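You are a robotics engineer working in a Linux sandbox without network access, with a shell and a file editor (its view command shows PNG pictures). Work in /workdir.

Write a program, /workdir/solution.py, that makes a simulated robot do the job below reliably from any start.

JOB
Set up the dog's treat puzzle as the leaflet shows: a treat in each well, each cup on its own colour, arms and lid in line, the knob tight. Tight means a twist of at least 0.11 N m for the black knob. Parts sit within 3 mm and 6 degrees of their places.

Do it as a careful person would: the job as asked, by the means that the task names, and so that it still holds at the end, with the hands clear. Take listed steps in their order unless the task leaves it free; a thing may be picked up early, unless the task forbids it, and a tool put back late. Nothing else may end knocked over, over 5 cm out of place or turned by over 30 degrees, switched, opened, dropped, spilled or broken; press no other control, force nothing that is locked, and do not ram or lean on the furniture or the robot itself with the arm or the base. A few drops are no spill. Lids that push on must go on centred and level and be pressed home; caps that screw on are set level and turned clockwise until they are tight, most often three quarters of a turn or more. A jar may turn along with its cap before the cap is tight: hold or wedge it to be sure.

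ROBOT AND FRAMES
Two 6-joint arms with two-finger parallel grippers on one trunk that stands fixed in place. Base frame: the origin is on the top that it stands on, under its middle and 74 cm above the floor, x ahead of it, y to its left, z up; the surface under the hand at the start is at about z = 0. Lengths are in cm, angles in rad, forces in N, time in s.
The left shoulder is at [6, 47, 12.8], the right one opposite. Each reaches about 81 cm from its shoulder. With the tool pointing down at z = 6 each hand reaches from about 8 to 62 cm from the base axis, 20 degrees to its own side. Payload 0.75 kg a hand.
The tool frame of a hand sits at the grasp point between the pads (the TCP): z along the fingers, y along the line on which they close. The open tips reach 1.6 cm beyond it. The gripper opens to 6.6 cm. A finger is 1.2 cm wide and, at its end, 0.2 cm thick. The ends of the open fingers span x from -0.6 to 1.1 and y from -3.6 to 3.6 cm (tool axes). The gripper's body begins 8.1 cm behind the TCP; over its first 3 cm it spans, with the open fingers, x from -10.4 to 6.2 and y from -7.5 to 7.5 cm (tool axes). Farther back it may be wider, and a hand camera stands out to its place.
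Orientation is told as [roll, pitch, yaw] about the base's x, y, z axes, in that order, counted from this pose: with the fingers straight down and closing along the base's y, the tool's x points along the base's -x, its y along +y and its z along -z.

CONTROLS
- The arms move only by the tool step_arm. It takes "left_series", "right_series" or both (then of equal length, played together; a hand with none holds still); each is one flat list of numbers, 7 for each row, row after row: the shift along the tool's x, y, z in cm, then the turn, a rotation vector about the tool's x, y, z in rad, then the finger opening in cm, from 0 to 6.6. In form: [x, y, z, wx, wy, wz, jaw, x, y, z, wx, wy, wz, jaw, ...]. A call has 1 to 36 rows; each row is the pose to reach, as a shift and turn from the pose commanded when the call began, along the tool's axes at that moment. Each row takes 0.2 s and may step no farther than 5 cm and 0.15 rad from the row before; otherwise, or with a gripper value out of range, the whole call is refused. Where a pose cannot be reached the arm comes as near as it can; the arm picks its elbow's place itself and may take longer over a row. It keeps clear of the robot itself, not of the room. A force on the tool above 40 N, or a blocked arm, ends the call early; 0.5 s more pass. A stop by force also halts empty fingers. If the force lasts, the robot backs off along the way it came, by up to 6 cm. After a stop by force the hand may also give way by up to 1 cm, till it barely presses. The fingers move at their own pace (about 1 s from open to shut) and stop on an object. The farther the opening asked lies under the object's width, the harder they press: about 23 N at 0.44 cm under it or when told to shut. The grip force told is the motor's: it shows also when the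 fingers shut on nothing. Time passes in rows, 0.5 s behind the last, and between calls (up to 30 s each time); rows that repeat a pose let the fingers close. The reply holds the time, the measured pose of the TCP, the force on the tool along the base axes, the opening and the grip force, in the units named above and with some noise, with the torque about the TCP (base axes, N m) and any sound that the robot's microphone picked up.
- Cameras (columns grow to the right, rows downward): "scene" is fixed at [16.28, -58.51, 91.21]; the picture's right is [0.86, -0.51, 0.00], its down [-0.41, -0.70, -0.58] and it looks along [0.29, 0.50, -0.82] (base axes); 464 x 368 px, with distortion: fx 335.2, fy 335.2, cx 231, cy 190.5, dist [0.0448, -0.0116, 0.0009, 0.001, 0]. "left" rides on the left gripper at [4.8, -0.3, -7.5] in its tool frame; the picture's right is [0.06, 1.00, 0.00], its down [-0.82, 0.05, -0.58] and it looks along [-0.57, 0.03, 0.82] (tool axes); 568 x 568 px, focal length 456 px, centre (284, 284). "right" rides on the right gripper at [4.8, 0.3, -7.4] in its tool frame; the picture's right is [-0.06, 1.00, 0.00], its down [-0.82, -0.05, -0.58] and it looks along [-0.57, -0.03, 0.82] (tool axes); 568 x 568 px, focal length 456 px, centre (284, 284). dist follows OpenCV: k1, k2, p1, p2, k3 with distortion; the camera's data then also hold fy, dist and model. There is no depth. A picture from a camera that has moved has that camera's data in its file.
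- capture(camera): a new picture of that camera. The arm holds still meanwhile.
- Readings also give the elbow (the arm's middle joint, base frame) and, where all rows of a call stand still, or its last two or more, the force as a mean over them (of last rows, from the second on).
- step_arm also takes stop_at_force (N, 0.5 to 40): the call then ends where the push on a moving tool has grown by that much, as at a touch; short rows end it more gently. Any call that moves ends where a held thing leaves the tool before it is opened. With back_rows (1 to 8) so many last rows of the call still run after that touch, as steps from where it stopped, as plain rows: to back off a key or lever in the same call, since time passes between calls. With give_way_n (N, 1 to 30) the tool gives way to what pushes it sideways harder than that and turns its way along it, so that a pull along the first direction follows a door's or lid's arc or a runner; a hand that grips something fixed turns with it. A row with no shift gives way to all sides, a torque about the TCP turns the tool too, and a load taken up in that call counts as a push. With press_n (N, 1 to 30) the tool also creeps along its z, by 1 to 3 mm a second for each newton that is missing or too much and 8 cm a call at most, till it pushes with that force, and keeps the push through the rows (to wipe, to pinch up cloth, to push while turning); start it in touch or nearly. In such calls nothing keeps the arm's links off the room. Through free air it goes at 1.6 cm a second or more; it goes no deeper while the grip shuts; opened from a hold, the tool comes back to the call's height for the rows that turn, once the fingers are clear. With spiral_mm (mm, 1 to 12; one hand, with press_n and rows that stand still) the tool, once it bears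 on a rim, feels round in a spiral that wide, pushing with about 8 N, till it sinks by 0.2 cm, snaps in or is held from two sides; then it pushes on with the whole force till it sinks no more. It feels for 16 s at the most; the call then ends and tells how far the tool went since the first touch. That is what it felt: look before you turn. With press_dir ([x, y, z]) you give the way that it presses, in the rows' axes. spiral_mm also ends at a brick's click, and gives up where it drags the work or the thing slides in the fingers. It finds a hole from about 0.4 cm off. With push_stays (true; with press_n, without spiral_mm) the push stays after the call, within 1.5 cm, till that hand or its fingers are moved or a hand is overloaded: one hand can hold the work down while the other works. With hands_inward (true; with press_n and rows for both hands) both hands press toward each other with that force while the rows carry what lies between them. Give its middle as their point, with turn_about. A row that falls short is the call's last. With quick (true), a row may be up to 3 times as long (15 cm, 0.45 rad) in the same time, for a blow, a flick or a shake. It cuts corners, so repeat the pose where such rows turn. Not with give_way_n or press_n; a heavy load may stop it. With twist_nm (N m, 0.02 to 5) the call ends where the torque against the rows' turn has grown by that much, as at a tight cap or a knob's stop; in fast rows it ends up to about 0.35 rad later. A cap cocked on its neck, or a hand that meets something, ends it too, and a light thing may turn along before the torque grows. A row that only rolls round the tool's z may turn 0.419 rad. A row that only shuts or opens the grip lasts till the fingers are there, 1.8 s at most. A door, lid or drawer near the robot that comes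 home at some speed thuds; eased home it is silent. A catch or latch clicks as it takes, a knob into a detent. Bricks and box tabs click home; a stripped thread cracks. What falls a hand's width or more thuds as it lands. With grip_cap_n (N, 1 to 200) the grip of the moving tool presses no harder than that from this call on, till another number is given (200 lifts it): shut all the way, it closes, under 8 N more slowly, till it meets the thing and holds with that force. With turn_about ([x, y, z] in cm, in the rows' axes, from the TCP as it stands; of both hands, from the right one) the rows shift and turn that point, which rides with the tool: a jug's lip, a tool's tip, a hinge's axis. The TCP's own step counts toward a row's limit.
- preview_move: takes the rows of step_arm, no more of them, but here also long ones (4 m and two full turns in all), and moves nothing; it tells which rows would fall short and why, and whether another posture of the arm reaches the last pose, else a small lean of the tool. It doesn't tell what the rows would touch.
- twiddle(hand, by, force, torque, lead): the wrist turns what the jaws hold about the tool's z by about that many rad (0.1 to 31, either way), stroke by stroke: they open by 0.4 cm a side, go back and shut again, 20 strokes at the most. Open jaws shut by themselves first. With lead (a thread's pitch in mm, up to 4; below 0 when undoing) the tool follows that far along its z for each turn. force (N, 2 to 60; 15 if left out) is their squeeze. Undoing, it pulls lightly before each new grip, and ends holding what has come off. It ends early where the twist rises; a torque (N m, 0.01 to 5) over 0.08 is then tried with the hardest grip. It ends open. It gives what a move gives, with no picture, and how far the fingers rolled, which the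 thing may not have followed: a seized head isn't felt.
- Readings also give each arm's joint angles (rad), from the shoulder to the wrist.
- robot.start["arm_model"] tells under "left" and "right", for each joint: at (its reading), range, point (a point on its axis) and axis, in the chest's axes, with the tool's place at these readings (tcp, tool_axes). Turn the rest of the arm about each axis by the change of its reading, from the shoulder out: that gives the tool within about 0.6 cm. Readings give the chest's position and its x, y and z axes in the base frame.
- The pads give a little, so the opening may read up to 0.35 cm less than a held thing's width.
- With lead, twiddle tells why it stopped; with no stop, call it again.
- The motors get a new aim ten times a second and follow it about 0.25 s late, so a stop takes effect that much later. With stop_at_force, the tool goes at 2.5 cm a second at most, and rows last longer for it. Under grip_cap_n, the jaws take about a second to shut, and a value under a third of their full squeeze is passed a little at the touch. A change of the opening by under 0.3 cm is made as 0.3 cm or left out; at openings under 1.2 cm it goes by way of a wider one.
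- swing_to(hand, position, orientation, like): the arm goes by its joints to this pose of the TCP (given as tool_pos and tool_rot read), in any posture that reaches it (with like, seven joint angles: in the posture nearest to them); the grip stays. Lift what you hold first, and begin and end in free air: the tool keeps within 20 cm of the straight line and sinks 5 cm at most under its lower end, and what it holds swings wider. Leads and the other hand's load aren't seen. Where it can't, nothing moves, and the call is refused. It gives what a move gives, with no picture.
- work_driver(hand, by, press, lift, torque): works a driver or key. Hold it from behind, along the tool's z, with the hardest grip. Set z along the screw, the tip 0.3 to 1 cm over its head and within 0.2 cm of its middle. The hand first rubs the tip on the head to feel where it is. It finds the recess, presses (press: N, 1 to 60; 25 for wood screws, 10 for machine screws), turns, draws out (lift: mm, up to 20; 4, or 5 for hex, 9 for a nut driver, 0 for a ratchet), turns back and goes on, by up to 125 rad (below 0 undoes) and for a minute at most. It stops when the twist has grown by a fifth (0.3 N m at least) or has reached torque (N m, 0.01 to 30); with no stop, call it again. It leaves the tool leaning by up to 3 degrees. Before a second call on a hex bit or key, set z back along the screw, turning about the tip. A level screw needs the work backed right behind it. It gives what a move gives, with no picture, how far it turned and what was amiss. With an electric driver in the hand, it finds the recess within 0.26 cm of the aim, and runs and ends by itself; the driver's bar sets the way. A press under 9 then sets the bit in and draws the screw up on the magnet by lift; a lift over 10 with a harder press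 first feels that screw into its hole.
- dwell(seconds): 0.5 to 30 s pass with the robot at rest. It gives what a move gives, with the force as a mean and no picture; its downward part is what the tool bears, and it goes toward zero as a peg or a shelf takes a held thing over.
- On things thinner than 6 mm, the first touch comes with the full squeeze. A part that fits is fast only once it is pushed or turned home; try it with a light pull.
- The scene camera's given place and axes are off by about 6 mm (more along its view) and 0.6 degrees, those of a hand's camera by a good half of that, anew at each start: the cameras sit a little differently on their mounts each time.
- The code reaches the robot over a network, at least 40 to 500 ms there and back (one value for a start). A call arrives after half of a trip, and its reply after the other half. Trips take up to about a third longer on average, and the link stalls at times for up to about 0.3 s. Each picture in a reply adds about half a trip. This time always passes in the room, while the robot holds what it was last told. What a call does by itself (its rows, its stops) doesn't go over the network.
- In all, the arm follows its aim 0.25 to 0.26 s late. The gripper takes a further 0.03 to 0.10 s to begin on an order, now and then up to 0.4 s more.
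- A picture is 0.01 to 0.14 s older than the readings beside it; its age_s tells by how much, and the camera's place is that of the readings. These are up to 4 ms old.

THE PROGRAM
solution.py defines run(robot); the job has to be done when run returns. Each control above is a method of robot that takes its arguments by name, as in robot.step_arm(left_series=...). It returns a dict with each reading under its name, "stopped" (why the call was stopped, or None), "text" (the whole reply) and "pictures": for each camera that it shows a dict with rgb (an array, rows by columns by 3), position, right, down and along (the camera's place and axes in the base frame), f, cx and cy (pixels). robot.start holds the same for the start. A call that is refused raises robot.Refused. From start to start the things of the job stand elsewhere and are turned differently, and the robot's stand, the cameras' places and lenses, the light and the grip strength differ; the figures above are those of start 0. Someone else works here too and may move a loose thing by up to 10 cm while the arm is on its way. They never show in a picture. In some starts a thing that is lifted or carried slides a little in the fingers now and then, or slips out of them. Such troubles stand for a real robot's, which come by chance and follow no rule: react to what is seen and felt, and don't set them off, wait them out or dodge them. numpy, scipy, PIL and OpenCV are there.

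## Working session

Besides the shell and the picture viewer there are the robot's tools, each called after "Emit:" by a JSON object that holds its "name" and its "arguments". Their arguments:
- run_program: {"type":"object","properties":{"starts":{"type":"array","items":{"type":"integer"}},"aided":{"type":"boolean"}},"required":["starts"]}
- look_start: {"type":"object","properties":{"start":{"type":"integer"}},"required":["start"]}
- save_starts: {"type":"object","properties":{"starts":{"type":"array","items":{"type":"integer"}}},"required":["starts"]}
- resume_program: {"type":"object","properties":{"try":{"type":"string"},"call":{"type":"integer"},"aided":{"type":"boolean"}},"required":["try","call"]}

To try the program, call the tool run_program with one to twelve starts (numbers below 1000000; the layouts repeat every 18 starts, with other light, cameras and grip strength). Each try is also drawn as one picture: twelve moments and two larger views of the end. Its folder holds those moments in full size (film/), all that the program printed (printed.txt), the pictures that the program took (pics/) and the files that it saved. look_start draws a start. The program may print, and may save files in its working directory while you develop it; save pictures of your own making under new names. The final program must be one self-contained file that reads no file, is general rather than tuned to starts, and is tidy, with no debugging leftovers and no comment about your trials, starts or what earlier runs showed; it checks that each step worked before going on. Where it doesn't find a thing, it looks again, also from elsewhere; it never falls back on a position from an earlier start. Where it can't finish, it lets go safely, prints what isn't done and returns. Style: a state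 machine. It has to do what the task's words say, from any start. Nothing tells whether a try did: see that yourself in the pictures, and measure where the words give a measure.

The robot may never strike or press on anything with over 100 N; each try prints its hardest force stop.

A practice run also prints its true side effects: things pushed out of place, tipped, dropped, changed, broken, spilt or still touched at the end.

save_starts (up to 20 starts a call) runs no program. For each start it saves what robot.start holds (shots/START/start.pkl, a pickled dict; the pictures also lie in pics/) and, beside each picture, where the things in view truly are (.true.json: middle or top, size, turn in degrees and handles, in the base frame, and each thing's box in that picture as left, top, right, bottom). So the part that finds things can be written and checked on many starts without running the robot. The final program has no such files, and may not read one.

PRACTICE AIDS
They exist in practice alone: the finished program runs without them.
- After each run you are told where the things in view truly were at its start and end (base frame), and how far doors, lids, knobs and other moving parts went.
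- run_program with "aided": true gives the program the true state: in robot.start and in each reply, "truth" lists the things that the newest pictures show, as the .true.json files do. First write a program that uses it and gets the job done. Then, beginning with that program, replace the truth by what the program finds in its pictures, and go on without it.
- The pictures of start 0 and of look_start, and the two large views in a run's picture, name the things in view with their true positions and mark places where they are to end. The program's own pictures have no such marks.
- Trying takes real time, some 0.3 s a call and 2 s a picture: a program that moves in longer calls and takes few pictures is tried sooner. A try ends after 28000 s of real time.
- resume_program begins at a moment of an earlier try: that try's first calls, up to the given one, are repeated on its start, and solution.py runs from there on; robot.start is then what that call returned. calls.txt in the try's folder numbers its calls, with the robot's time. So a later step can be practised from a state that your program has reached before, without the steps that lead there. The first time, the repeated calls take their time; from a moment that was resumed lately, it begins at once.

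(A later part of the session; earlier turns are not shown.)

```bash
cd /workdir && cp -r src old/src_v9 && cat src/a_head.py src/b_parts.py
```

```text
"""Sets up the dog's treat puzzle with two soft arms and their hand cameras.

Lengths are in cm, angles in rad. A pose is a pair (position, rotation matrix); the
origin of a part is the middle of its underside. The arms' readings are some degrees
off, so each hand is calibrated on its own fingers and on the puzzle board, and every
grasp and placement is aimed from a fresh close picture.
"""
from dataclasses import dataclass, field, replace
from itertools import chain, product, takewhile

import cv2
import numpy as np
from numpy.linalg import norm
from scipy import ndimage
from scipy.spatial.transform import Rotation

# ---------------------------------------------------------------- geometry

UP = np.array([0.0, 0.0, 1.0])
DOWN = np.diag([-1.0, 1.0, -1.0])


def rz(a):
    c, s = np.cos(a), np.sin(a)
    return np.array([[c, -s, 0.0], [s, c, 0.0], [0.0, 0.0, 1.0]])


def ry(a):
    c, s = np.cos(a), np.sin(a)
    return np.array([[c, 0.0, s], [0.0, 1.0, 0.0], [-s, 0.0, c]])


def rexp(w):
    return cv2.Rodrigues(np.array(w, float))[0]


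def rlog(R):
    return Rotation.from_matrix(R).as_rotvec()


def wrap(a, period=2 * np.pi):
    return (a + period / 2) % period - period / 2


def heading(R):
    """Turn about the vertical of a part, or of a tool that points downward."""
    return np.arctan2(-R[0, 1], R[1, 1])


def lean(R):
    return np.arccos(min(1.0, abs(R[2, 2])))


def attitude(yaw, tilt=0.0):
    """Tool axes with level jaws and the fingers tilted towards the heading yaw."""
    return rz(yaw) @ ry(-tilt) @ DOWN


def compose(a, b):
    return a[0] + a[1] @ b[0], a[1] @ b[1]


def invert(a):
    return -a[1].T @ a[0], a[1].T


def apply(pose, points):
    return pose[0] + np.asarray(points) @ pose[1].T


def raised(pose, dz):
    return pose[0] + dz * UP, pose[1]


def backed(tool, distance):
    """The tool's pose, drawn back along its fingers."""
    return tool[0] - distance * tool[1][:, 2], tool[1]


def upright(x, y, z, yaw=0.0):
    return np.array([x, y, z], float), rz(yaw)


def circle(radius, z=0.0, x=0.0, y=0.0, n=48):
    t = np.arange(n) * 2 * np.pi / n
    return np.c_[x + radius * np.cos(t), y + radius * np.sin(t), np.full(n, z)]


def slab(half_x, half_y, corner, levels):
    """Hull points of a rounded box; levels are pairs (height, inset)."""
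    return np.vstack([circle(corner - inset, z, sx * (half_x - corner), sy * (half_y - corner), n=24)
                      for z, inset in levels for sx in (-1, 1) for sy in (-1, 1)])


def turned(levels):
    """Hull points of a round thing; levels are pairs (height, radius)."""
    return np.vstack([circle(radius, z) for z, radius in levels])


# ---------------------------------------------------------------- the things

@dataclass
class Shape:
    colour: str
    half_length: float
    half_width: float
    height: float
    hull: np.ndarray
    outline: np.ndarray = None                      # what shows as its colour, if not the hull
    holes: list = field(default_factory=list)       # (x, radius) of rims in the top face
    spots: list = field(default_factory=list)       # (x, y, colour) of discs on the top face
    ends: list = field(default_factory=list)        # (pose, is open) of a hollow part's ends, z outward
    mouth: tuple = ()                               # radii that lie on the rim of its mouth and within it
    bite: float = 1.0                               # fingertips this far below the top
    pad: float = 0.25                               # held this far along the tool's x
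    squeeze: float = 15.0                           # N
    roughness: float = 0.0                          # how far flutes stray from the hull
    is_tipped: bool = False

    def __post_init__(self):
        self.is_round = self.half_length == self.half_width
        if self.is_round:
            self.top = np.vstack([circle(self.half_width * k, self.height, n=n) for k, n in ((1, 16), (0.5, 6))])
        else:
            self.top = np.array([(x, y, self.height) for x in np.linspace(-1, 1, 21) * self.half_length
                                 for y in np.linspace(-1, 1, 7) * self.half_width])


BOARD_TOP = 2.3
POST_TOP = 10.3
KNOB_LOOSE, KNOB_HOME = 9.85, 9.1                   # its underside before and after it is screwed down
RING_TOP = 3.0
TRAY_TOP = 0.4
SPOT_RADIUS = 2.9
SPOTS = {"red": (-11.5, -6.2), "yellow": (11.5, -6.2), "blue": (11.5, 6.2), "green": (-11.5, 6.2)}
ARM_WELL = 4.8
ARM_WELL_DEPTH = 1.8
BORE = (0.0, 0.65)
CUP_WALL = 0.3


def arm_shape(colour):
    hull = slab(7.27, 2.365, 1.05, [(0.0, 0.0), (2.3, 0.0)])
    holes = [BORE, (-ARM_WELL, 1.58), (ARM_WELL, 1.58)]
    return Shape(colour, 7.25, 2.4, 2.3, hull, holes=holes, bite=1.9, squeeze=20.0)


def open_below(height):
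    return [((np.zeros(3), DOWN), True), (upright(0.0, 0.0, height), False)]


def cup_shape(colour):
    return Shape(colour, 2.3, 2.3, 3.8, turned([(0.0, 2.28), (3.5, 2.28), (3.8, 2.11)]),
                 ends=open_below(3.8), mouth=(2.07, 1.61), bite=2.0, squeeze=10.0)


def moved(shape, pose, **changes):
    ends = [(compose(pose, end), is_open) for end, is_open in shape.ends]
    return replace(shape, hull=apply(pose, shape.hull), ends=ends, is_tipped=True, **changes)


def on_its_side(shape):
    """A round part that lies with its top towards x."""
    radius, length = shape.half_width, shape.height
    return moved(shape, (np.array([-length / 2, 0.0, radius]), ry(np.pi / 2)),
                 half_length=length / 2, height=2 * radius, bite=radius + 0.8, pad=0.25 + 0.22 * length)


def on_its_head(shape):
    holes = [(0.0, shape.half_width - CUP_WALL)] if shape.colour in SPOTS else []
    return moved(shape, (shape.height * UP, DOWN), holes=holes, bite=shape.height / 2 + 0.8)


BOARD = Shape("wood", 15.5, 10.0, BOARD_TOP, slab(15.5, 10.0, 2.5, [(0.0, 0.0), (2.15, 0.0), (BOARD_TOP, 0.15)]),
              spots=[(x, y, colour) for colour, (x, y) in SPOTS.items()])
POST = Shape("wood", 0.6, 0.6, POST_TOP, turned([(BOARD_TOP, 0.6), (POST_TOP, 0.6)]))
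SUNK_TREAT = Shape(None, 1.2, 1.2, 1.5, circle(1.17, 1.5))
SHAPES = {
    "spacer": Shape("pale", 1.8, 1.8, 0.9, turned([(0.0, 1.74), (0.06, 1.8), (0.84, 1.8), (0.9, 1.74)]),
                    outline=circle(1.775, 0.9), bite=0.72),
    "orange arm": arm_shape("orange"),
    "teal arm": arm_shape("teal"),
    "lid": Shape("purple", 7.25, 2.4, 1.2, slab(7.32, 2.375, 1.1, [(0.0, 0.0), (1.1, 0.0), (1.2, 0.08)]),
                 holes=[BORE], squeeze=20.0),
    "knob": Shape("dark", 1.7, 1.7, 2.8, turned([(0.0, 1.1), (1.5, 1.65), (2.57, 1.65), (2.8, 1.42)]),
                  ends=open_below(2.8), mouth=(0.85, 0.3), bite=1.6, pad=0.0, roughness=0.08),
    "treat": Shape("brown", 1.2, 1.2, 1.6, turned([(0.0, 1.07), (0.1, 1.16), (1.5, 1.16), (1.6, 1.06)]),
                   bite=0.7, squeeze=5.0),
    **{colour + " cup": cup_shape(colour) for colour in SPOTS},
}
TIPPED = {name: [on_its_side(shape)] + [on_its_head(shape)] * (name != "treat")
          for name, shape in SHAPES.items() if shape.height > shape.half_length}


@dataclass(eq=False)
class Step:
    """One line of the leaflet: a kind of part and its seat, in the board's frame."""
    name: str
    where: str
    seat: tuple
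    entry: float                # from this height down its underside is guided
    rim: float = 0.0            # the fingertips stay above this
    carrier: "Step" = None      # the arm whose well is the seat


def leaflet():
    steps, z = [], BOARD_TOP
    for name in ("spacer", "orange arm", "teal arm", "lid", "knob"):
        layer = Step(name, "on the post", (0.0, 0.0, KNOB_LOOSE if name == "knob" else z), POST_TOP)
        z += SHAPES[name].height
        steps.append(layer)
        steps += [Step("treat", "in the " + name, (x, 0.0, z - ARM_WELL_DEPTH), z, z, layer)
                  for x, _ in SHAPES[name].holes[1:]]
    steps += [Step("treat", f"in the {colour} well", (x, y, BOARD_TOP), RING_TOP, RING_TOP)
              for colour, (x, y) in SPOTS.items()]
    steps += [Step(colour + " cup", "on its colour", (x, y, BOARD_TOP), BOARD_TOP + SHAPES["treat"].height)
              for colour, (x, y) in SPOTS.items()]
    return steps


FULL_OPENING = 6.6
TIP = np.array([0.3, 0.0, 1.6])                     # between the fingertips, in the tool frame
LOW_CORNERS = np.array([[0.9, 0.0, 1.6], [6.5, 0.0, -6.5]])     # of fingers and camera, when they tilt ahead


def finger_edge(opening, side):
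    """The corners that outline a finger in its hand's camera, in the tool frame."""
    corners = np.array([[1.74, 1.56, -2.4], [0.815, 0.166, 1.6], [0.815, 0.0, 1.6],
                        [-0.172, 0.0, 1.6], [-1.586, 0.387, -2.4]])
    return (corners + [0.0, opening / 2, 0.0]) * [1.0, side, 1.0]


def tip_level(tool):
    return apply(tool, TIP)[2] - 0.55 * abs(tool[1][2, 0])


def grip_pose(shape, pose, yaw, tilt, along):
    """The tool's pose when it holds a part, some way along it from its middle."""
    axes, (x, y, _) = attitude(yaw, tilt), along * rz(yaw)[:, 0] @ pose[1]
    middle = apply(pose, [x, y, shape.height - shape.bite / 2]) + 0.45 * abs(np.sin(tilt)) * UP
    return middle - axes @ [shape.pad, 0.0, TIP[2] - shape.bite / 2 / np.cos(tilt)], axes


def gripper_gap(points, tool, opening):
    """Least distance from points to the fingers, the gripper's body and its camera."""
    x, y, z = apply(invert(tool), points[points[:, 2] > tip_level(tool) - 0.05]).T
    y, back = np.abs(y), TIP[2] - z
    fingers = [-back, back - 10, opening / 2 - y, y - opening / 2 - 0.2 - 0.37 * back,
               x - 0.9 - 0.25 * back, -0.3 - 0.36 * back - x]
    body = [z + 8.1, -24 - z, y - 7.5, x - 6.2, -10.4 - x]
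    camera = [z + 6.5, -14 - z, y - 2.5, x - 7.5, 3.0 - x]
    return min(np.max(sides, axis=0).min(initial=20.0) for sides in (fingers, body, camera))


def part_gap(points, shape, pose):
    """Least distance from points to a carried part."""
    x, y, z = apply(invert(pose), points).T
    return np.max([np.abs(x) - shape.half_length, np.abs(y) - shape.half_width, -z], axis=0).min(initial=20.0)
```

```bash
cd /workdir && cat src/c_vision.py
```

```text
# ---------------------------------------------------------------- vision

TABLE_TINT = np.array([0.80, 0.91, 1.0])


def sample(image, uv, how=cv2.INTER_LINEAR):
    """Image values at an array of pixels that has two or three axes."""
    grid = np.asarray(uv, np.float32)
    if grid.ndim == 2:
        return sample(image, grid[:, None], how)[:, 0]
    return cv2.remap(image, grid, None, how, borderMode=cv2.BORDER_REPLICATE)


def table_gains(pictures):
    """White balance that gives the table, which fills most of these pictures, its own tint."""
    pixels = np.vstack([p["rgb"][:300:4, 120:450:4].reshape(-1, 3) for p in pictures]).astype(float)
    pixels = pixels[(pixels.min(1) > 70) & (pixels.max(1) < 245)]
    gains = TABLE_TINT / np.median(pixels / pixels[:, 2:], axis=0)
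    return gains / gains.mean()


def colour_masks(image):
    """Which pixels may belong to each colour of thing; glare makes all of them paler."""
    soft = cv2.GaussianBlur(image, (0, 0), 0.8)
    h, s, v = cv2.split(cv2.cvtColor(soft, cv2.COLOR_RGB2HSV))
    warmth = (soft[..., 0] + 1) / (soft[..., 2] + 1)
    table = (h > 185) & (h < 240) & (warmth < 0.94) & (s < 0.37) & (v > 45)
    bright = np.percentile(v, 80)
    level = np.median(v[table & (v > 0.5 * bright)]) if np.mean(table & (v > 0.5 * bright)) > 0.03 else 0.8 * bright
    lit = v > 28
    return {
        "table": table & (v > 0.42 * level),
        "red": lit & ((h < 15) | (h > 340)) & (s > np.where(v > 200, 0.22, 0.36)),
        "orange": lit & (h > 6) & (h < np.where(v > 225, 46, 36)) & (s > np.interp(h, [29, 35], [0.3, 0.38])),
        "brown": lit & (h > 8) & (h < 36) & (s > 0.33),
        "wood": ((h > 22) & (h < 70) & (s > 0.14) & (v > 0.4 * level)) | ((warmth > 0.99) & (s < 0.2) & (v > 200)),
        "yellow": lit & (h > 39) & (h < 68) & (s > np.interp(h, [42, 50, 57], [0.55, 0.38, 0.27])),
        "green": lit & (h > 90) & (h < 160) & (s > 0.2),
        "teal": lit & (h > 160) & (h < 194) & (s > 0.2),
        "blue": lit & (h > 202) & (h < 235) & (s > 0.39),
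        "purple": lit & (h > 250) & (h < 305) & (s > 0.17),
        "pale": (warmth > np.where(v > 225, 0.915, 0.95)) & (s < 0.22) & (v > 0.75 * level),
        "dark": (v < 0.25 * level) | ((v < 0.58 * level) & (s < 0.2)),
    }


class View:
    """A picture with the poses of its camera and of the tool that carries it."""

    def __init__(self, picture, gains, reading, tool, camera):
        self.reading, self.tool, self.camera = reading, tool, camera
        self.image = np.minimum(picture["rgb"] * gains, 255 * gains.min()).astype(np.float32)
        self.focal = picture["f"]
        self.centre = np.array([picture["cx"], picture["cy"]]) - 0.5
        self.size = np.array(self.image.shape[1::-1])
        self.masks = {name: mask.astype(np.float32) for name, mask in colour_masks(self.image).items()}
        self.hidden = np.zeros(self.image.shape[:2], np.uint8)

    def project(self, points):
        q = (points - self.camera[0]) @ self.camera[1]
        return q[..., :2] / np.maximum(q[..., 2:], 0.5) * self.focal + self.centre

    def on_plane(self, uv, z):
        rays = np.c_[(uv - self.centre) / self.focal, np.ones(len(uv))] @ self.camera[1].T
        return self.camera[0] + rays * ((z - self.camera[0][2]) / np.minimum(rays[:, 2:], -0.05))

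    def cover(self, points, margin=0, onto=None):
        """Mask of the convex body with these points."""
        mask = np.zeros_like(self.hidden) if onto is None else onto
        hull = cv2.convexHull(np.clip(self.project(points), -8000, 8000).round().astype(np.int32))
        cv2.fillConvexPoly(mask, hull, 1)
        if margin:
            cv2.polylines(mask, [hull], True, 1, 2 * margin)
        return mask

    def hide_fingers(self, opening):
        for side in (-1, 1):
            edge = finger_edge(opening, side)
            far = np.vstack([edge[0] + 0.95 * (edge[0] - edge[1]), edge[4] + 1.6 * (edge[4] - edge[3])])
            self.cover(apply(self.tool, np.vstack([edge, far, far + [0.0, 3.0 * side, 0.0]])), 4, self.hidden)

    def shows(self, uv, hidden=None):
        inside = np.all((uv > 1) & (uv < self.size - 2), axis=-1)
        return inside & (sample(self.hidden if hidden is None else hidden, uv, cv2.INTER_NEAREST) == 0)

    def jacobian(self, points, normals, pivot):
        """How points move along picture normals when they are shifted, and turned about a pivot."""
        q = (points - self.camera[0]) @ self.camera[1]
        g = np.c_[normals, -(normals * q[:, :2]).sum(1) / q[:, 2]] * (self.focal / q[:, 2:])
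        g = g @ self.camera[1].T
        return np.c_[g, np.cross(points - pivot, g)]


def loop_edges(view, loop, count):
    """Even samples of a closed convex loop of points, with outward normals in the picture."""
    loop = np.vstack([loop, loop[:1]])
    along = np.r_[0.0, np.cumsum(norm(np.diff(loop, axis=0), axis=1))]
    at = (np.arange(count) + 0.5) / count * along[-1]
    points, ahead = (np.column_stack([np.interp(t, along, c) for c in loop.T]) for t in (at, at + 1e-3))
    front = (points - view.camera[0]) @ view.camera[1][:, 2] > 1.5
    uv = view.project(points)
    step = view.project(ahead) - uv
    normals = np.c_[step[:, 1], -step[:, 0]] / (norm(step, axis=1, keepdims=True) + 1e-12)
    normals *= np.sign(((uv - uv.mean(0)) * normals).sum(1))[:, None]
    return points[front], normals[front]


def model_edges(view, shape, pose):
    """Groups (points, normals, colour inside or None, is the outline) that the thing should show."""
    body = apply(pose, shape.hull if shape.outline is None else shape.outline)
    hull = cv2.convexHull(view.project(body).astype(np.float32), returnPoints=False)[:, 0]
    points, normals = loop_edges(view, body[hull], 60 if shape.is_round else 140)
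    if shape.spots:
        top = points[:, 2] > pose[0][2] + 0.8 * shape.height
        points, normals = points[top], normals[top]
    groups = [(points, normals, shape.colour, True)]
    for x, radius in shape.holes:
        groups.append((*loop_edges(view, apply(pose, circle(radius, shape.height, x)), 36), None, False))
    for x, y, colour in shape.spots:
        groups.append((*loop_edges(view, apply(pose, circle(SPOT_RADIUS, shape.height, x, y)), 48), colour, False))
    return [group for group in groups if len(group[0])]


def edge_offsets(view, uv, normals, colour, reach, is_fine, hidden):
    """Where the edge lies along each normal: (offset in pixels, is in view, was found)."""
    steps = np.linspace(-reach, reach, 4 * int(reach) + 1)
    line = uv[:, None] + steps[None, :, None] * normals[:, None]
    seen = view.shows(line, hidden).all(1)
    if colour is not None:
        share = sample(view.masks[colour], line)
        starts, ends = share[:, :3].max(1) > 0.5, share[:, -2:].max(1) < 0.5
    if colour is None or is_fine:
        profile = sample(view.image, line)
        inner, outer = profile[:, :2].mean(1), profile[:, -2:].mean(1)
        contrast, is_glaring = inner - outer, False
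        if colour not in (None, "pale", "dark"):    # blind to shadows on the ground
            contrast -= outer * ((contrast * outer).sum(1) / ((outer ** 2).sum(1) + 1))[:, None]
            is_glaring = inner.min(1) > 160
        size = norm(contrast, axis=1)
        share = np.clip(np.einsum("nsc,nc->ns", profile - outer[:, None], contrast) / (size[:, None] ** 2 + 1e-6), 0, 1)
        found = size > (22 if colour is None else np.select([starts & ends, starts | is_glaring], [8, 15], 40))
    else:
        share, found = np.maximum.accumulate(share[:, ::-1], axis=1)[:, ::-1], starts & ends
    return (share.mean(1) - 0.5) * (2 * reach + 0.5), seen, seen & found


@dataclass
class Fit:
    shape: Shape
    pose: tuple
    twist: np.ndarray           # shift and turn from the guess, about the pivot
    information: np.ndarray     # of the twist, from the picture alone
    seen: float                 # share of the model's edges that is in view
    match: float                # share of those that the picture bears out

    def slack(self, lever):
        """How far the picture leaves a thing open to slide or, at a lever, to turn on its plane."""
        scale = np.array([1.0, 1.0, 1 / lever])
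        planar = self.information[np.ix_([0, 1, 5], [0, 1, 5])] * np.outer(scale, scale)
        return max(np.linalg.eigvalsh(planar)[0], 1e-6) ** -0.5


def fit_shape(view, shape, guess, spread, reach=14, axes=np.eye(3), pivot=None, hidden=None):
    """Moves a shape from a guessed pose onto its edges in the picture.

    spread holds the expected errors of the guess: three shifts and three turns along axes.
    """
    pivot = guess[0] if pivot is None else pivot
    basis = np.kron(np.eye(2), axes)
    prior = np.diag(np.r_[np.zeros(6), 1 / 0.4 ** 2])
    prior[:6, :6] = basis @ np.diag(1 / np.square(spread)) @ basis.T
    state, pose = np.zeros(7), guess    # the seventh is how much the outline is blurred outward
    rough = round(shape.roughness * view.focal / norm(guess[0] + shape.height * UP - view.camera[0]))
    if shape.colour is None:
        reach = min(reach, 0.3 * np.ptp(view.project(apply(guess, shape.hull)), axis=0).min())
    for window in [r for r in (28, 20, 14, 14, 9, 6, 4) if r <= reach] + [4, 3, 3]:
        is_fine, window = window < 5, window + rough
        rows, offsets, seen, found = [], [], [], []
        for points, normals, colour, is_outline in model_edges(view, shape, pose):
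            uv = view.project(points)
            if colour is None and window > max(6, 0.3 * np.ptp(uv, axis=0).min()):
                continue
            offset, in_view, ok = edge_offsets(view, uv, normals, colour, window, is_fine, hidden)
            rows.append(np.c_[view.jacobian(points, normals, pivot + state[:3]), np.full(len(points), is_outline)])
            offsets.append(offset - state[6] * is_outline)
            seen.append(in_view)
            found.append(ok)
        if not rows:
            return Fit(shape, guess, np.zeros(6), np.zeros((6, 6)), 0.0, 0.0)
        rows, offsets, seen, found = map(np.concatenate, (rows, offsets, seen, found))
        step, noise = np.zeros(7), max(1.0, window / 5, rough)
        for scale in (window, window / 2, window / 4, window / 4):
            weights = found / (1 + ((offsets - rows @ step) / (scale + rough)) ** 2) / noise ** 2
            information = rows.T @ (rows * weights[:, None])
            step = np.linalg.solve(information + prior, rows.T @ (weights * offsets) - prior @ state)
        state += step
        turn = rexp(state[3:6])
        pose = pivot + state[:3] + turn @ (guess[0] - pivot), turn @ guess[1]
    good = found & (np.abs(offsets - rows @ step) < 1.3 + rough)
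    information = information[:6, :6] - np.outer(information[:6, 6], information[6, :6]) / (information + prior)[6, 6]
    return Fit(shape, pose, state[:6], information, seen.mean(), good.sum() / max(seen.sum(), 1))


def blobs(view, colour, z, least_area, hidden):
    """Patches of a colour, each as points on the plane at height z, with its area there."""
    mask = cv2.morphologyEx(np.uint8(view.masks[colour] * (hidden == 0)), cv2.MORPH_OPEN, np.ones((3, 3)))
    for contour in cv2.findContours(mask, cv2.RETR_CCOMP, cv2.CHAIN_APPROX_NONE)[0]:
        if len(contour) > 24 and cv2.contourArea(contour, True) < 0:
            rim = np.float32(view.on_plane(contour[:, 0].astype(float), z)[:, :2])
            area = cv2.contourArea(rim)
            if area > least_area and np.abs(rim).max() < 110:
                yield rim, area


def share_of(view, colour, points, hidden=None):
    """Share of those points in view that show a colour; 0 if there are hardly any."""
    uv = view.project(points)
    seen = view.shows(uv, hidden)
    return sample(view.masks[colour], uv)[seen].mean() if seen.sum() >= 4 else 0.0


def share_around(view, colour, shape, pose, hidden):
    """Share of a colour in a band round a thing."""
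    body = apply(pose, shape.hull)
    width = max(2, round(0.5 * view.focal / norm(pose[0] - view.camera[0])))
    band = (view.cover(body, 2 * width) > view.cover(body, width)) & (hidden == 0)
    return view.masks[colour][band].mean() if band.any() else 0.0


def share_within(view, colour, shape, pose, hidden):
    inside = view.cover(apply(pose, shape.hull)) > hidden
    return view.masks[colour][inside].sum() / max(inside.sum(), 1)


def standout(view, fit, hidden):
    """How much more of a part's colour there is within its outline than round it."""
    thing = fit.shape.colour, fit.shape, fit.pose
    return share_within(view, *thing, hidden) - share_around(view, *thing, hidden)


def is_wrong_way_round(view, fit, hidden):
    """Whether a hollow part shows a dark mouth where it should be shut, or the other way round."""
    for end, is_open in fit.shape.ends:
        end = compose(fit.pose, end)
        rings = view.project(np.array([apply(end, circle(radius)) for radius in fit.shape.mouth]))
        seen, sight = view.shows(rings, hidden).all(0), view.camera[0] - end[0]
        if seen.sum() > 12 and sight @ end[1][:, 2] > 0.3 * norm(sight):
            rim, inside = sample(view.image, rings[:, seen]).max(-1)
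            return (np.percentile(inside, 15) < 0.56 * np.median(rim)) != is_open
    return False


def fit_resting(view, shape, guess, slack, hidden, may_lean):
    """Fits a thing at rest that is expected within slack of a pose."""
    reach = view.focal * min(slack, 0.9) / norm(guess[0] - view.camera[0])
    rise, tilt = (0.8 * slack, 0.2 * slack) if may_lean else (0.15, 1e-3)
    spread = [2 * slack, 2 * slack, rise, tilt, tilt, 1e-3 if shape.is_round else 0.3 * slack]
    fit = fit_shape(view, shape, guess, spread, reach, hidden=hidden)
    is_sound = lean(fit.pose[1]) < 0.6 and not is_wrong_way_round(view, fit, hidden)
    return fit if is_sound else replace(fit, match=0.0)


def fit_sunk_treat(view, seat, hidden):
    """Fits the top of a treat in its well: an even brown disc within a gap of another shade."""
    def distinctness(pose):
        rings = [view.project(apply(pose, circle(radius, SUNK_TREAT.height))) for radius in (0.6, 1.05, 1.28)]
        seen = view.shows(np.array(rings), hidden).all(0)
        core, inner, outer = (sample(view.image, ring)[seen] for ring in rings)
        inside, outside = np.minimum(norm([inner - core, outer - core], axis=2) / (norm(core, axis=1) + 1), 0.3)
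        return (outside - inside).sum() / max(seen.sum(), 16)

    guesses = [compose(seat, upright(x, y, 0.0)) for x, y in product(np.linspace(-0.4, 0.4, 9), repeat=2)]
    fit = fit_shape(view, SUNK_TREAT, max(guesses, key=distinctness), [0.2, 0.2, 0.15] + [0.003] * 3, 4, hidden=hidden)
    by_size = fit_shape(view, SUNK_TREAT, fit.pose, [1.0] * 3 + [0.003] * 3, 4, hidden=hidden)
    is_raised = by_size.match > 0.85 and by_size.twist[2] > 0.7
    is_inside = norm((fit.pose[0] - seat[0])[:2]) < 0.6 and not is_raised
    is_brown = share_of(view, "brown", apply(fit.pose, circle(0.7, SUNK_TREAT.height)), hidden) > 0.6
    return fit if is_inside and is_brown and fit.match > 0.8 else replace(fit, match=0.0)


def find_parts(view, name, z, hidden, has_fallen=False):
    """Fits of all parts of a kind that the picture shows at height z; fallen ones may lean or be tipped."""
    shape = SHAPES[name]
    footprint = 4 * shape.half_length * shape.half_width
    level = shape.height * (1.0 if shape.outline is not None else 0.6)
    fits = []
    for rim, area in blobs(view, shape.colour, z + level, 0.3 * footprint, hidden):
        (x, y), (a, b), angle = cv2.minAreaRect(rim)
        if area > 4 * footprint or max(a, b) > 2 * shape.half_length + 3 * shape.height:
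            continue
        yaw, unseen = np.radians(angle + 90 * (b > a)), shape.half_length - max(a, b) / 2
        shifts = (-unseen, 0.0, unseen) if unseen > 0.4 and not shape.is_round else (0.0,)
        guesses = [(shape, upright(x + shift * np.cos(yaw), y + shift * np.sin(yaw), z, yaw)) for shift in shifts]
        guesses += [(other, upright(x, y, z, turn)) for other in TIPPED.get(name, []) if has_fallen
                    for turn in np.arange(1 if other.is_round else 12) * np.pi / 6]
        best, score = None, 0.7 if has_fallen else 0.6
        for may_lean, (posture, guess) in product((False, True)[:1 + has_fallen], guesses):
            doubt = 0.12 * may_lean + 0.04 * posture.is_tipped
            if score < 0.97 - doubt:
                fit = fit_resting(view, posture, guess, 1.0, hidden, may_lean)
                is_likely = fit.seen > (0.65 if doubt else 0.45) and -0.7 < fit.twist[2] < (3.0 if may_lean else 0.7)
                if is_likely and fit.match - doubt > score:
                    best, score = fit, fit.match - doubt
        fits += [best] if best else []
    return fits


def board_spots(view, hidden):
    """The coloured discs on wood: (area, middle, place on the board)."""
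    for colour, place in SPOTS.items():
        for rim, area in blobs(view, colour, BOARD_TOP, 7.0, hidden):
            middle, radius = cv2.minEnclosingCircle(rim)
            if radius < 5.5 and share_of(view, "wood", circle(radius + 0.4, BOARD_TOP, *middle), hidden) > 0.45:
                yield area, np.array(middle), np.array(place)


def guess_board(spots):
    """Board poses that pairs of discs suggest."""
    spots = sorted(spots, key=lambda spot: -spot[0])
    for i, (_, a, place_a) in enumerate(spots):
        for _, b, place_b in spots[:i]:
            apart, true_apart = complex(*(a - b)), complex(*(place_a - place_b))
            if abs(true_apart) > 0 and abs(abs(apart / true_apart) - 1) < 0.2:
                yaw = np.angle(apart / true_apart)
                yield upright(*((a + b) / 2 - rz(yaw)[:2, :2] @ (place_a + place_b) / 2), 0.0, yaw)


def fit_mount(view, opening):
    """The camera's shift and turn on its mount, from the outline of the open fingers; None if unclear.

    The view has the tool frame for its world.
    """
    grey = view.image.max(2)
    home, twist, share = view.camera, np.zeros(6), np.linspace(0.08, 0.92, 16)[:, None]
    prior = np.diag(1 / np.square([0.6] * 3 + [0.006] * 3))
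    for reach in (45, 30, 15, 8, 4, 3, 3):
        view.camera = home[0] + twist[:3], rexp(twist[3:]) @ home[1]
        rows, offsets = [], []
        for side in (-1, 1):
            corners = finger_edge(opening, side)
            for k in (0, 2, 3):
                a, b = corners[k], corners[k + 1]
                points = a + share * (b - a)
                step = np.diff(view.project(np.array([a, b])), axis=0)[0]
                normals = np.tile(side * np.array([-step[1], step[0]]) / norm(step), (len(points), 1))
                steps = np.linspace(-reach, reach, 4 * reach + 1)
                line = view.project(points)[:, None] + steps[None, :, None] * normals[:, None]
                profile = sample(grey, line)
                dark, light = profile[:, :2].mean(1, keepdims=True), profile[:, -2:].mean(1, keepdims=True)
                ok = view.shows(line).all(1) & (dark[:, 0] < 0.55 * light[:, 0]) & (light[:, 0] > 70)
                inside = np.clip((light - profile) / (light - dark + 1e-6), 0, 1)
                inside = inside > 0.5 if reach > 4 else inside
                rows.append(-view.jacobian(points, normals, view.camera[0])[ok])
                offsets.append(((inside.mean(1) - 0.5) * (2 * reach + 0.5))[ok])
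        rows, offsets, step = np.vstack(rows), np.concatenate(offsets), np.zeros(6)
        for scale in (reach, reach / 2, reach / 4):
            weighted = rows.T / (1 + ((offsets - rows @ step) / scale) ** 2)
            step = np.linalg.solve(weighted @ rows + prior, weighted @ offsets - prior @ twist)
        twist += step
    return twist if np.sum(np.abs(offsets - rows @ step) < 1.2) > 55 else None
```

```bash
cd /workdir && cat src/d_arm.py src/e_hand.py
```

```text
# ---------------------------------------------------------------- the arms

class Arm:
    """Kinematics of one arm, in the frame of its own readings."""

    LEAST_BEND = 0.24

    def __init__(self, start, name):
        model = start["arm_model"][name]
        points = np.array(model["point"])
        upper = points[3] - points[1]
        self.shoulder = points[1] + start["chest position"]
        self.upper, self.fore, self.hand = norm(upper), norm(points[5] - points[3]), norm(model["tcp"] - points[5])
        self.bend = np.arctan2(np.cross(UP, upper) @ model["axis"][1], upper[2]) - model["at"][1]
        self.limits = np.array(model["range"])[[0, 1, 3, 4, 5, 6]]
        self.side = np.sign(self.shoulder[1])

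    def forward(self, q):
        swivel = rz(q[0])
        fore = swivel @ ry(q[1] + q[2])
        tool = fore @ rz(q[3]) @ ry(q[4]) @ rz(q[5])
        upper = swivel @ ry(q[1] + self.bend)
        return self.shoulder + self.upper * upper[:, 2] + self.fore * fore[:, 2] + self.hand * tool[:, 2], tool

    def inverse(self, pose):
        wrist = pose[0] - self.hand * pose[1][:, 2] - self.shoulder
        cosine = (wrist @ wrist - self.upper ** 2 - self.fore ** 2) / (2 * self.upper * self.fore)
        elbow = np.arccos(np.clip(cosine, -1.0, 1.0))
        swivel = np.arctan2(wrist[1], wrist[0])
        lift = (np.arctan2(norm(wrist[:2]), wrist[2]) - self.bend
                - np.arctan2(self.fore * np.sin(elbow), self.upper + self.fore * np.cos(elbow)))
        w = (rz(swivel) @ ry(lift + elbow + self.bend)).T @ pose[1]
        return np.array([swivel, lift, elbow + self.bend, np.arctan2(w[1, 2], w[0, 2]),
                         np.arccos(np.clip(w[2, 2], -1.0, 1.0)), np.arctan2(w[2, 1], -w[2, 0])])

    def margin(self, q):
        """How far the joints are from their limits and the elbow from being stretched."""
        elbow = 0.4 * (q[2] - self.bend - self.LEAST_BEND)
        return min((q - self.limits[:, 0]).min(), (self.limits[:, 1] - q).min(), elbow)

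    def loads(self, q):
        """Levers of the weight about shoulder and elbow, as shares of the longest."""
        fore, hand = np.sin(q[1] + q[2]), np.sin(q[1] + q[2] + q[4])
        return np.array([0.55 * np.sin(q[1] + self.bend) + 0.35 * fore + 0.1 * hand, 0.8 * fore + 0.2 * hand])

    def crowds_foot(self, tool):
        """The robot keeps a low gripper off the arm's foot; only the camera's side may come close."""
        body = tool[0] - 7.0 * tool[1][:, 2]
        is_narrow = abs(wrap(heading(tool[1]) - self.azimuth(body))) < 0.15 and tool[1][2, 0] > -0.01
        return norm((body - self.shoulder)[:2]) < (15.5 if is_narrow else 18.3)

    def azimuth(self, point):
        return np.arctan2(point[1] - self.shoulder[1], point[0] - self.shoulder[0])

    def to_polar(self, pose):
        """Azimuth and radius about the shoulder, height, heading from the azimuth, and lean."""
        azimuth, yaw = self.azimuth(pose[0]), heading(pose[1])
        return np.r_[azimuth, norm((pose[0] - self.shoulder)[:2]), pose[0][2], wrap(yaw - azimuth),
                     rlog(rz(-yaw) @ pose[1] @ DOWN)]

    def from_polar(self, v):
        position = np.r_[self.shoulder[:2] + v[1] * np.array([np.cos(v[0]), np.sin(v[0])]), v[2]]
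        return position, rz(v[0] + v[3]) @ rexp(v[4:]) @ DOWN

    def outlook(self, azimuth, radius, z, tilt):
        return self.from_polar(np.r_[azimuth, radius, z, 0.0, 0.0, -tilt, 0.0])

    def within_reach(self, pose, spare=0.0):
        """The pose, drawn in towards the shoulder as far as the arm's length demands."""
        wrist = pose[0] - self.hand * pose[1][:, 2] - self.shoulder
        longest = (self.upper + self.fore) * np.cos(self.LEAST_BEND / 2) - spare
        excess = norm(wrist[:2]) - np.sqrt(max(longest ** 2 - wrist[2] ** 2, 100.0))
        return pose[0] - max(excess, 0.0) * np.r_[wrist[:2], 0.0] / norm(wrist[:2]), pose[1]

    def path(self, waypoints, step=3.0):
        """Poses that swing round the shoulder through the waypoints and slow down at the end."""
        corners = [self.to_polar(pose) for pose in waypoints]
        points = corners[:1]
        for a, b in zip(corners, corners[1:]):
            d = b - a
            rows = max(norm([d[0] * max(a[1], b[1]), d[1], d[2]]) / step, (abs(d[0] + d[3]) + norm(d[4:])) / 0.09)
            points += list(np.linspace(a, b, int(np.ceil(rows - 1e-3)) + 1)[1:])
        points = points + corners[-1:] if len(points) == 1 else points
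        points.insert(-1, 0.3 * points[-2] + 0.7 * points[-1])
        return [self.within_reach(self.from_polar(v)) for v in points[1:]]


class Friction:
    """Kalman filter over how far an arm's joints trail their command.

    Per joint: the middle of its dead band, and the band's width as a share of the usual.
    """

    SLIP = np.array([2.0, 3.0, 3.0, 2.5, 2.5, 2.5]) / 1000
    SPREAD = np.array([4.0, 12.0, 8.0, 4.0, 5.0, 4.0]) / 1000

    def __init__(self, arm):
        self.arm = arm
        self.state = np.r_[np.zeros(6), np.ones(6)]
        self.cov = np.diag(np.r_[self.SPREAD, [0.3] * 6] ** 2)

    def usual(self, q):
        """Middle and half width of the dead bands; both grow with the arm's reach."""
        radius = norm((self.arm.forward(q)[0] - self.arm.shoulder)[:2])
        middle = [0.0, np.interp(radius, [25, 60], [-1.0, -28.0]), 0.0, 0.0, 0.0, 0.0]
        band = [4.5, np.interp(radius, [25, 52], [7.0, 12.0]), 7.5, 3.0, 3.5, 4.5]
        return np.array(middle) / 1000, np.array(band) / 1000

    def lag(self, q, way):
        middle, band = self.usual(q)
        return middle + self.state[:6] + way * band * self.state[6:]

    def reset(self):
        self.state[:6], self.cov[:6], self.cov[:, :6] = 0.0, 0.0, 0.0
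        self.cov[:6, :6] = np.diag(2 * self.SPREAD) ** 2

    def learn(self, start, q, aim, way):
        """Takes in a move from start to q, which drove the joints the given ways towards aim."""
        self.cov[:6, :6] += np.diag(self.SPREAD ** 2 * (0.01 + norm(q - start) ** 2))
        surprise = aim - q - self.lag(q, way)
        driven = (way != 0) & ((way * (q - start) > 0.002) | (way * surprise > 0))
        stretch = 0.04 / (self.arm.upper * np.sin(max(q[2] - self.arm.bend, 0.2) / 2))
        play = stretch * np.array([0.0, -0.5, 1.0, 0.0, -0.5, 0.0])
        noise = (np.diag(self.SLIP ** 2) + np.outer(play, play))[np.ix_(driven, driven)]
        slope = np.c_[np.eye(6), np.diag(way * self.usual(q)[1])][driven]
        gain = self.cov @ slope.T @ np.linalg.inv(slope @ self.cov @ slope.T + noise)
        self.state += gain @ surprise[driven]
        self.state[6:] = np.clip(self.state[6:], 0.3, 2.5)
        self.cov -= gain @ slope @ self.cov


class Calibration:
    """Kalman filter over the errors of both arms and the pose of the board.

    Per arm: six joint offsets, two sags, the shift of its foot, and shift and turn of its camera.
    """

    SPREAD = np.r_[0.02, 0.012, 0.012, 0.05, 0.025, 0.05, 0.01, 0.01, 0.3, 0.3, 0.2, [0.04] * 3, [0.006] * 3]
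    VIEW_NOISE = np.diag(np.square([0.04] * 3 + [0.002] * 3))
    BOARD_DRIFT = (0.05, 0.05, 0.002)
    SIZE = len(SPREAD)

    def __init__(self):
        self.state = np.zeros(2 * self.SIZE + 3)
        self.cov = np.diag(np.square(np.r_[self.SPREAD, self.SPREAD, 1.0, 1.0, 1.0]))
        self.board_has_moved = False

    def of(self, index, state=None):
        return (self.state if state is None else state)[index * self.SIZE:(index + 1) * self.SIZE]

    @property
    def board(self):
        x, y, yaw = self.state[-3:]
        return upright(x, y, 0.0, yaw)

    def update(self, hand, view, fit, known):
        """Takes in a fit of the board, made about the view's tool point; False if it makes no sense."""
        pivot, camera = view.tool[0], view.camera
        weight = fit.information @ np.linalg.inv(np.eye(6) + self.VIEW_NOISE @ fit.information)

        def miss(state):
            x, y, yaw = state[-3:]
            expected = compose(camera, compose(invert(hand.poses(view.reading, state)[1]), upright(x, y, 0.0, yaw)))
            change = compose(fit.pose, invert(expected))
            return np.r_[apply(change, pivot) - pivot, rlog(change[1])]

        for has_moved in (False, True)[not known:]:
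            prior, cov = self.state.copy(), self.cov.copy()
            if has_moved:
                prior[-3:] = *fit.pose[0][:2], heading(fit.pose[1])
            cov[-3:, -3:] += np.diag(np.square([5.0, 5.0, 0.3] if has_moved else self.BOARD_DRIFT))
            state, firmness = prior, np.linalg.inv(cov)
            for _ in range(2):
                residual = miss(state)
                slope = np.column_stack([(residual - miss(state + 1e-4 * e)) / 1e-4 for e in np.eye(len(state))])
                cov = np.linalg.inv(firmness + slope.T @ weight @ slope)
                state = prior + cov @ slope.T @ weight @ (residual + slope @ (state - prior))
            residual = miss(state)
            strain = residual @ weight @ residual + (state - prior) @ firmness @ (state - prior)
            if strain < 50:
                self.board_has_moved |= known and has_moved
                self.state, self.cov = state, (cov + cov.T) / 2
                view.tool, view.camera = hand.poses(view.reading)
                return True
        return False


# ---------------------------------------------------------------- a hand

class Setback(Exception):
    """Something went wrong that another try may mend."""


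class Hand:
    """An arm with its gripper and camera, moved by calibrated poses."""

    STICKY = np.array([2.0, 2.0, 2.0, 1.8, 1.8, 5.0]) / 1000    # smaller joint steps are left out
    LEAN = 0.02
    SLIPS = [(0.0, -0.25, 0.0), (0.0, -0.6, 0.0), (0.0, 0.35, 0.0), (0.6, 0.0, 0.0), (-0.6, 0.0, 0.0)]    # x, z, pitch
    SWINGS = list(product([0.0], (0.0, -0.4), (0.15, -0.15, 0.35, -0.35)))

    def __init__(self, robot, index, name, calibration):
        self.robot, self.index, self.name, self.calibration = robot, index, name, calibration
        self.arm = Arm(robot.start, name)
        self.friction = Friction(self.arm)
        self.note(robot.start)
        self.mount = compose(invert(self.reading), self.camera_of(robot.start["pictures"][name]))
        self.mount_error = np.zeros(6)
        self.gains = np.ones(3)
        self.jaw, self.load = FULL_OPENING, None
        self.forget_command()

    # what the readings mean

    @staticmethod
    def camera_of(picture):
        u, _, v = np.linalg.svd(np.c_[picture["right"], picture["down"], picture["along"]])
        return np.array(picture["position"], float), u @ v

    def note(self, reply):
        axes = Rotation.from_euler("xyz", reply[self.name + "_tool_rot"]).as_matrix() @ DOWN
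        self.reading = np.array(reply[self.name + "_tool_pos"], float), axes
        self.opening = reply[self.name + "_opening"]
        self.twist = -axes[:, 2] @ reply[self.name + "_moment"] / max(abs(axes[2, 2]), 0.5)

    @property
    def joints(self):
        return self.arm.inverse(self.reading)

    @property
    def tool(self):
        return self.tool_at(self.joints)

    def offsets(self, q, errors):
        return errors[:6] + np.r_[0.0, errors[6:8] * self.arm.loads(q), 0.0, 0.0, 0.0]

    def tool_at(self, q, state=None):
        errors = self.calibration.of(self.index, state)
        position, axes = self.arm.forward(q + self.offsets(q, errors))
        return position + errors[8:11], axes

    def joints_for(self, pose):
        errors = self.calibration.of(self.index)
        q = self.arm.inverse((pose[0] - errors[8:11], pose[1]))
        return q - self.offsets(q, errors)

    def poses(self, reading, state=None):
        """The poses of tool and camera that belong to a reading."""
        twist = self.mount_error + self.calibration.of(self.index, state)[11:]
        tool = self.tool_at(self.arm.inverse(reading), state)
        return tool, compose(tool, (self.mount[0] + twist[:3], rexp(twist[3:]) @ self.mount[1]))

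    def margin(self, pose):
        return self.arm.margin(self.joints_for(pose))

    # the camera

    def snap(self):
        return dict(self.robot.capture(camera=self.name)["pictures"][self.name], reading=self.reading)

    def view(self, picture):
        view = View(picture, self.gains, picture["reading"], *self.poses(picture["reading"]))
        view.hide_fingers(self.opening)
        return view

    def look(self):
        """A new view, in which the load is measured and then counts as hidden."""
        view = self.view(self.snap())
        if self.load:
            self.measure_load(view)
            view.cover(apply(compose(view.tool, self.load.pose), self.load.shape.hull), 4, view.hidden)
        return view

    def fits_round(self, shape):
        return -0.55 < self.opening - 2 * shape.half_width < 0.3

    def measure_load(self, view):
        """Finds how the load sits, also if it has slid or swung in the fingers."""
        shape, pose = self.load.shape, compose(view.tool, self.load.pose)
        if not self.fits_round(shape):
            raise Setback(f"the {self.load.name} has slipped out")
        pads = apply(view.tool, [shape.pad, 0.0, TIP[2] - shape.bite / 2])
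        model = replace(shape, colour=None, outline=None) if shape.is_round else shape
        turns = [0.003, 0.003, 0.003] if shape.is_round else [0.01, 0.05, 0.02]

        def attempt(shifts, x=0.0, z=0.0, pitch=0.0):
            turn = rexp(pitch * pose[1][:, 1])
            guess = pads + turn @ (pose[0] - pads) + pose[1] @ [x, 0.0, z], turn @ pose[1]
            return fit_shape(view, model, guess, shifts + turns, 14, pose[1], pads)

        best = attempt([0.3, 0.07, 0.08])
        score = best.match - 0.2 * (norm(best.twist[:3]) > 0.15)
        for x, z, pitch in self.SLIPS + self.SWINGS * (not shape.is_round):
            if score > 0.8:
                break
            fit = attempt([0.1, 0.07, 0.25], x, z, pitch)
            if fit.match > score + 0.1:
                best, score = fit, fit.match
        if best.match > 0.55:
            self.load.pose = compose(invert(view.tool), best.pose)
        return best

    def learn_camera(self, pictures):
        """Takes white balance and the camera's true place from pictures of the table with open fingers."""
        self.gains = table_gains(pictures)
        twists = [fit_mount(View(picture, self.gains, None, None, self.mount), self.opening) for picture in pictures]
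        twists = [twist for twist in twists if twist is not None]
        if twists:
            self.mount_error = np.median(twists, axis=0)
        return bool(twists)

    # moving

    def forget_command(self):
        self.friction.reset()
        self.command = self.arm.forward(self.joints + self.friction.lag(self.joints, 0.0))

    def row(self, pose):
        shift, turn = compose(invert(self.command), pose)
        return [float(value) for value in (*shift, *rlog(turn), self.jaw)]

    def send(self, commands, **options):
        rows = [np.array(self.row(pose)) for pose in commands]
        parts = 1 + int(max(norm(rows[0][:3]) / 4.5, norm(rows[0][3:6]) / 0.14))
        rows[:0] = [rows[0] * ([k / parts] * 6 + [1.0]) for k in range(1, parts)]
        reply = self.robot.step_arm(**{self.name + "_series": np.concatenate(rows).tolist()}, **options)
        self.note(reply)
        self.command = commands[-1]
        if reply["stopped"] or "out of reach" in reply["text"]:
            self.forget_command()
        if reply["stopped"]:
            raise Setback(f"the {self.name} hand was stopped: {reply['stopped']}")

    def follow(self, targets, touching=False):
        """Plays joint targets, leading each joint that has to move by its friction."""
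        start, way, commands = self.joints, np.zeros(6), []
        last, aim = start.copy(), self.arm.inverse(self.command)
        for q in targets:
            moves = np.abs(q - last) > np.where(way * (q - last) > 0, 0.0, self.STICKY)
            way[moves], last[moves] = np.sign(q - last)[moves], q[moves]
            aim = np.where(way != 0, last + self.friction.lag(q, way), aim)
            commands.append(self.arm.forward(aim))
        self.send(commands)
        if not touching:
            self.friction.learn(start, self.joints, aim, way)
            if np.abs(self.friction.state[:6]).max() > 0.05:
                self.forget_command()

    def travel(self, path, touching=False):
        for i in range(0, len(path), 24):
            self.follow([self.joints_for(pose) for pose in path[i:i + 24]], touching)

    def roll(self, angle):
        """Turns the last joint alone."""
        calls = int(np.ceil(abs(angle) / 3.0))
        for _ in range(calls):
            turns = np.linspace(0.0, angle / calls, 2 + int(abs(angle) / calls / 0.3))[1:]
            self.follow(self.joints + np.outer(turns, np.eye(6)[5]), touching=True)

    def slide(self, pose, step=1.5):
        self.travel(self.arm.path([self.tool, pose], step))

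    def miss(self, pose, point):
        return apply(pose, point) - apply(self.tool, point)

    def nudge(self, pose, point, height=0.0, touching=False):
        """A short move that brings a point of the tool to where it is at a pose.

        The big joints move in jerks, so they stay where the wrist can make up for them.
        """
        start, q, goal = self.joints, self.joints_for(pose), apply(pose, point)

        def error(joints):
            tool = self.tool_at(joints)
            return np.r_[(goal - apply(tool, point))[:2], wrap(heading(pose[1]) - heading(tool[1]))]

        for stay in ([0, 1, 2], [1, 2], [0], []):
            end = q.copy()
            end[stay] = start[stay]
            slope = np.column_stack([(error(end) - error(end + 1e-4 * e)) / 1e-4 for e in np.eye(6)[3:]])
            end[3:] += np.linalg.solve(slope.T @ slope + 1e-3 * np.eye(3), slope.T @ error(end))
            tool = self.tool_at(end)
            is_level = 1 not in stay or abs(goal - apply(tool, point))[2] < height
            if is_level and norm(rlog(pose[1].T @ tool[1])) < self.LEAN:
                break
        step = end - start
        rows = min(24, 1 + int(max(norm(pose[0] - self.tool[0]) / 0.5, np.abs(step).max() / 0.06)))
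        run_up = end - np.sign(step) * (np.abs(step) > self.STICKY) * [0.0, 0.0, 0.0, 0.012, 0.012, 0.0]
        small = 1 in stay and np.abs(step).max() < 0.01
        self.follow([run_up, run_up, end] if small else np.linspace(start, end, rows + 1)[1:], touching)

    def settle(self, pose, point, tolerance, height):
        """Nudges until a point of the tool is where it would be at the pose, asking less as it takes longer."""
        misses = []
        for ease in (0.0, 0.0, 0.01, 0.02, 0.03, 0.05, 0.07, 0.1, 0.12, 0.12):
            miss, turn = self.miss(pose, point), norm(rlog(pose[1].T @ self.tool[1]))
            if norm(miss[:2]) < tolerance + ease and abs(miss[2]) < height + 1.5 * ease and turn < 0.03 + ease / 4:
                return
            misses.append(norm(miss))
            if len(misses) > 2 and min(misses[-2:]) > 0.8 or len(misses) == 10:
                break
            self.nudge(pose, point, height)
        raise Setback(f"the {self.name} hand doesn't come to rest where it should")

    def feel_for_hole(self):
        """Presses the load down lightly and moves it in a small spiral until it sinks."""
        down = [float(value) for value in -self.command[1][2]]
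        series = {self.name + "_series": self.row(self.command) * 3}
        self.note(self.robot.step_arm(**series, press_n=4, spiral_mm=3, press_dir=down))
        self.forget_command()

    def shut(self, squeeze):
        self.jaw = 0.0
        self.send([self.command] * 2, grip_cap_n=squeeze)

    def open(self, opening):
        self.jaw = opening
        for _ in range(4):
            self.send([self.command] * 2)
            if self.opening > opening - 0.35:
                return
        raise Setback(f"the {self.name} fingers don't open")

    def let_go(self):
        if self.jaw == 0.0:
            self.open(min(self.opening + 1.5, FULL_OPENING))
        self.load = None

    def pause(self):
        self.send([self.command] * 3)

    def feel_twist(self):
        """The torque about the vertical that works against a clockwise turn."""
        self.pause()
        return self.twist

    def can_reach(self, pose):
        """Asks the robot, which also keeps clear of its own body."""
        row = self.row(self.arm.forward(self.joints_for(pose)))
        return "every row is in reach" in self.robot.preview_move(**{self.name + "_series": row})
```

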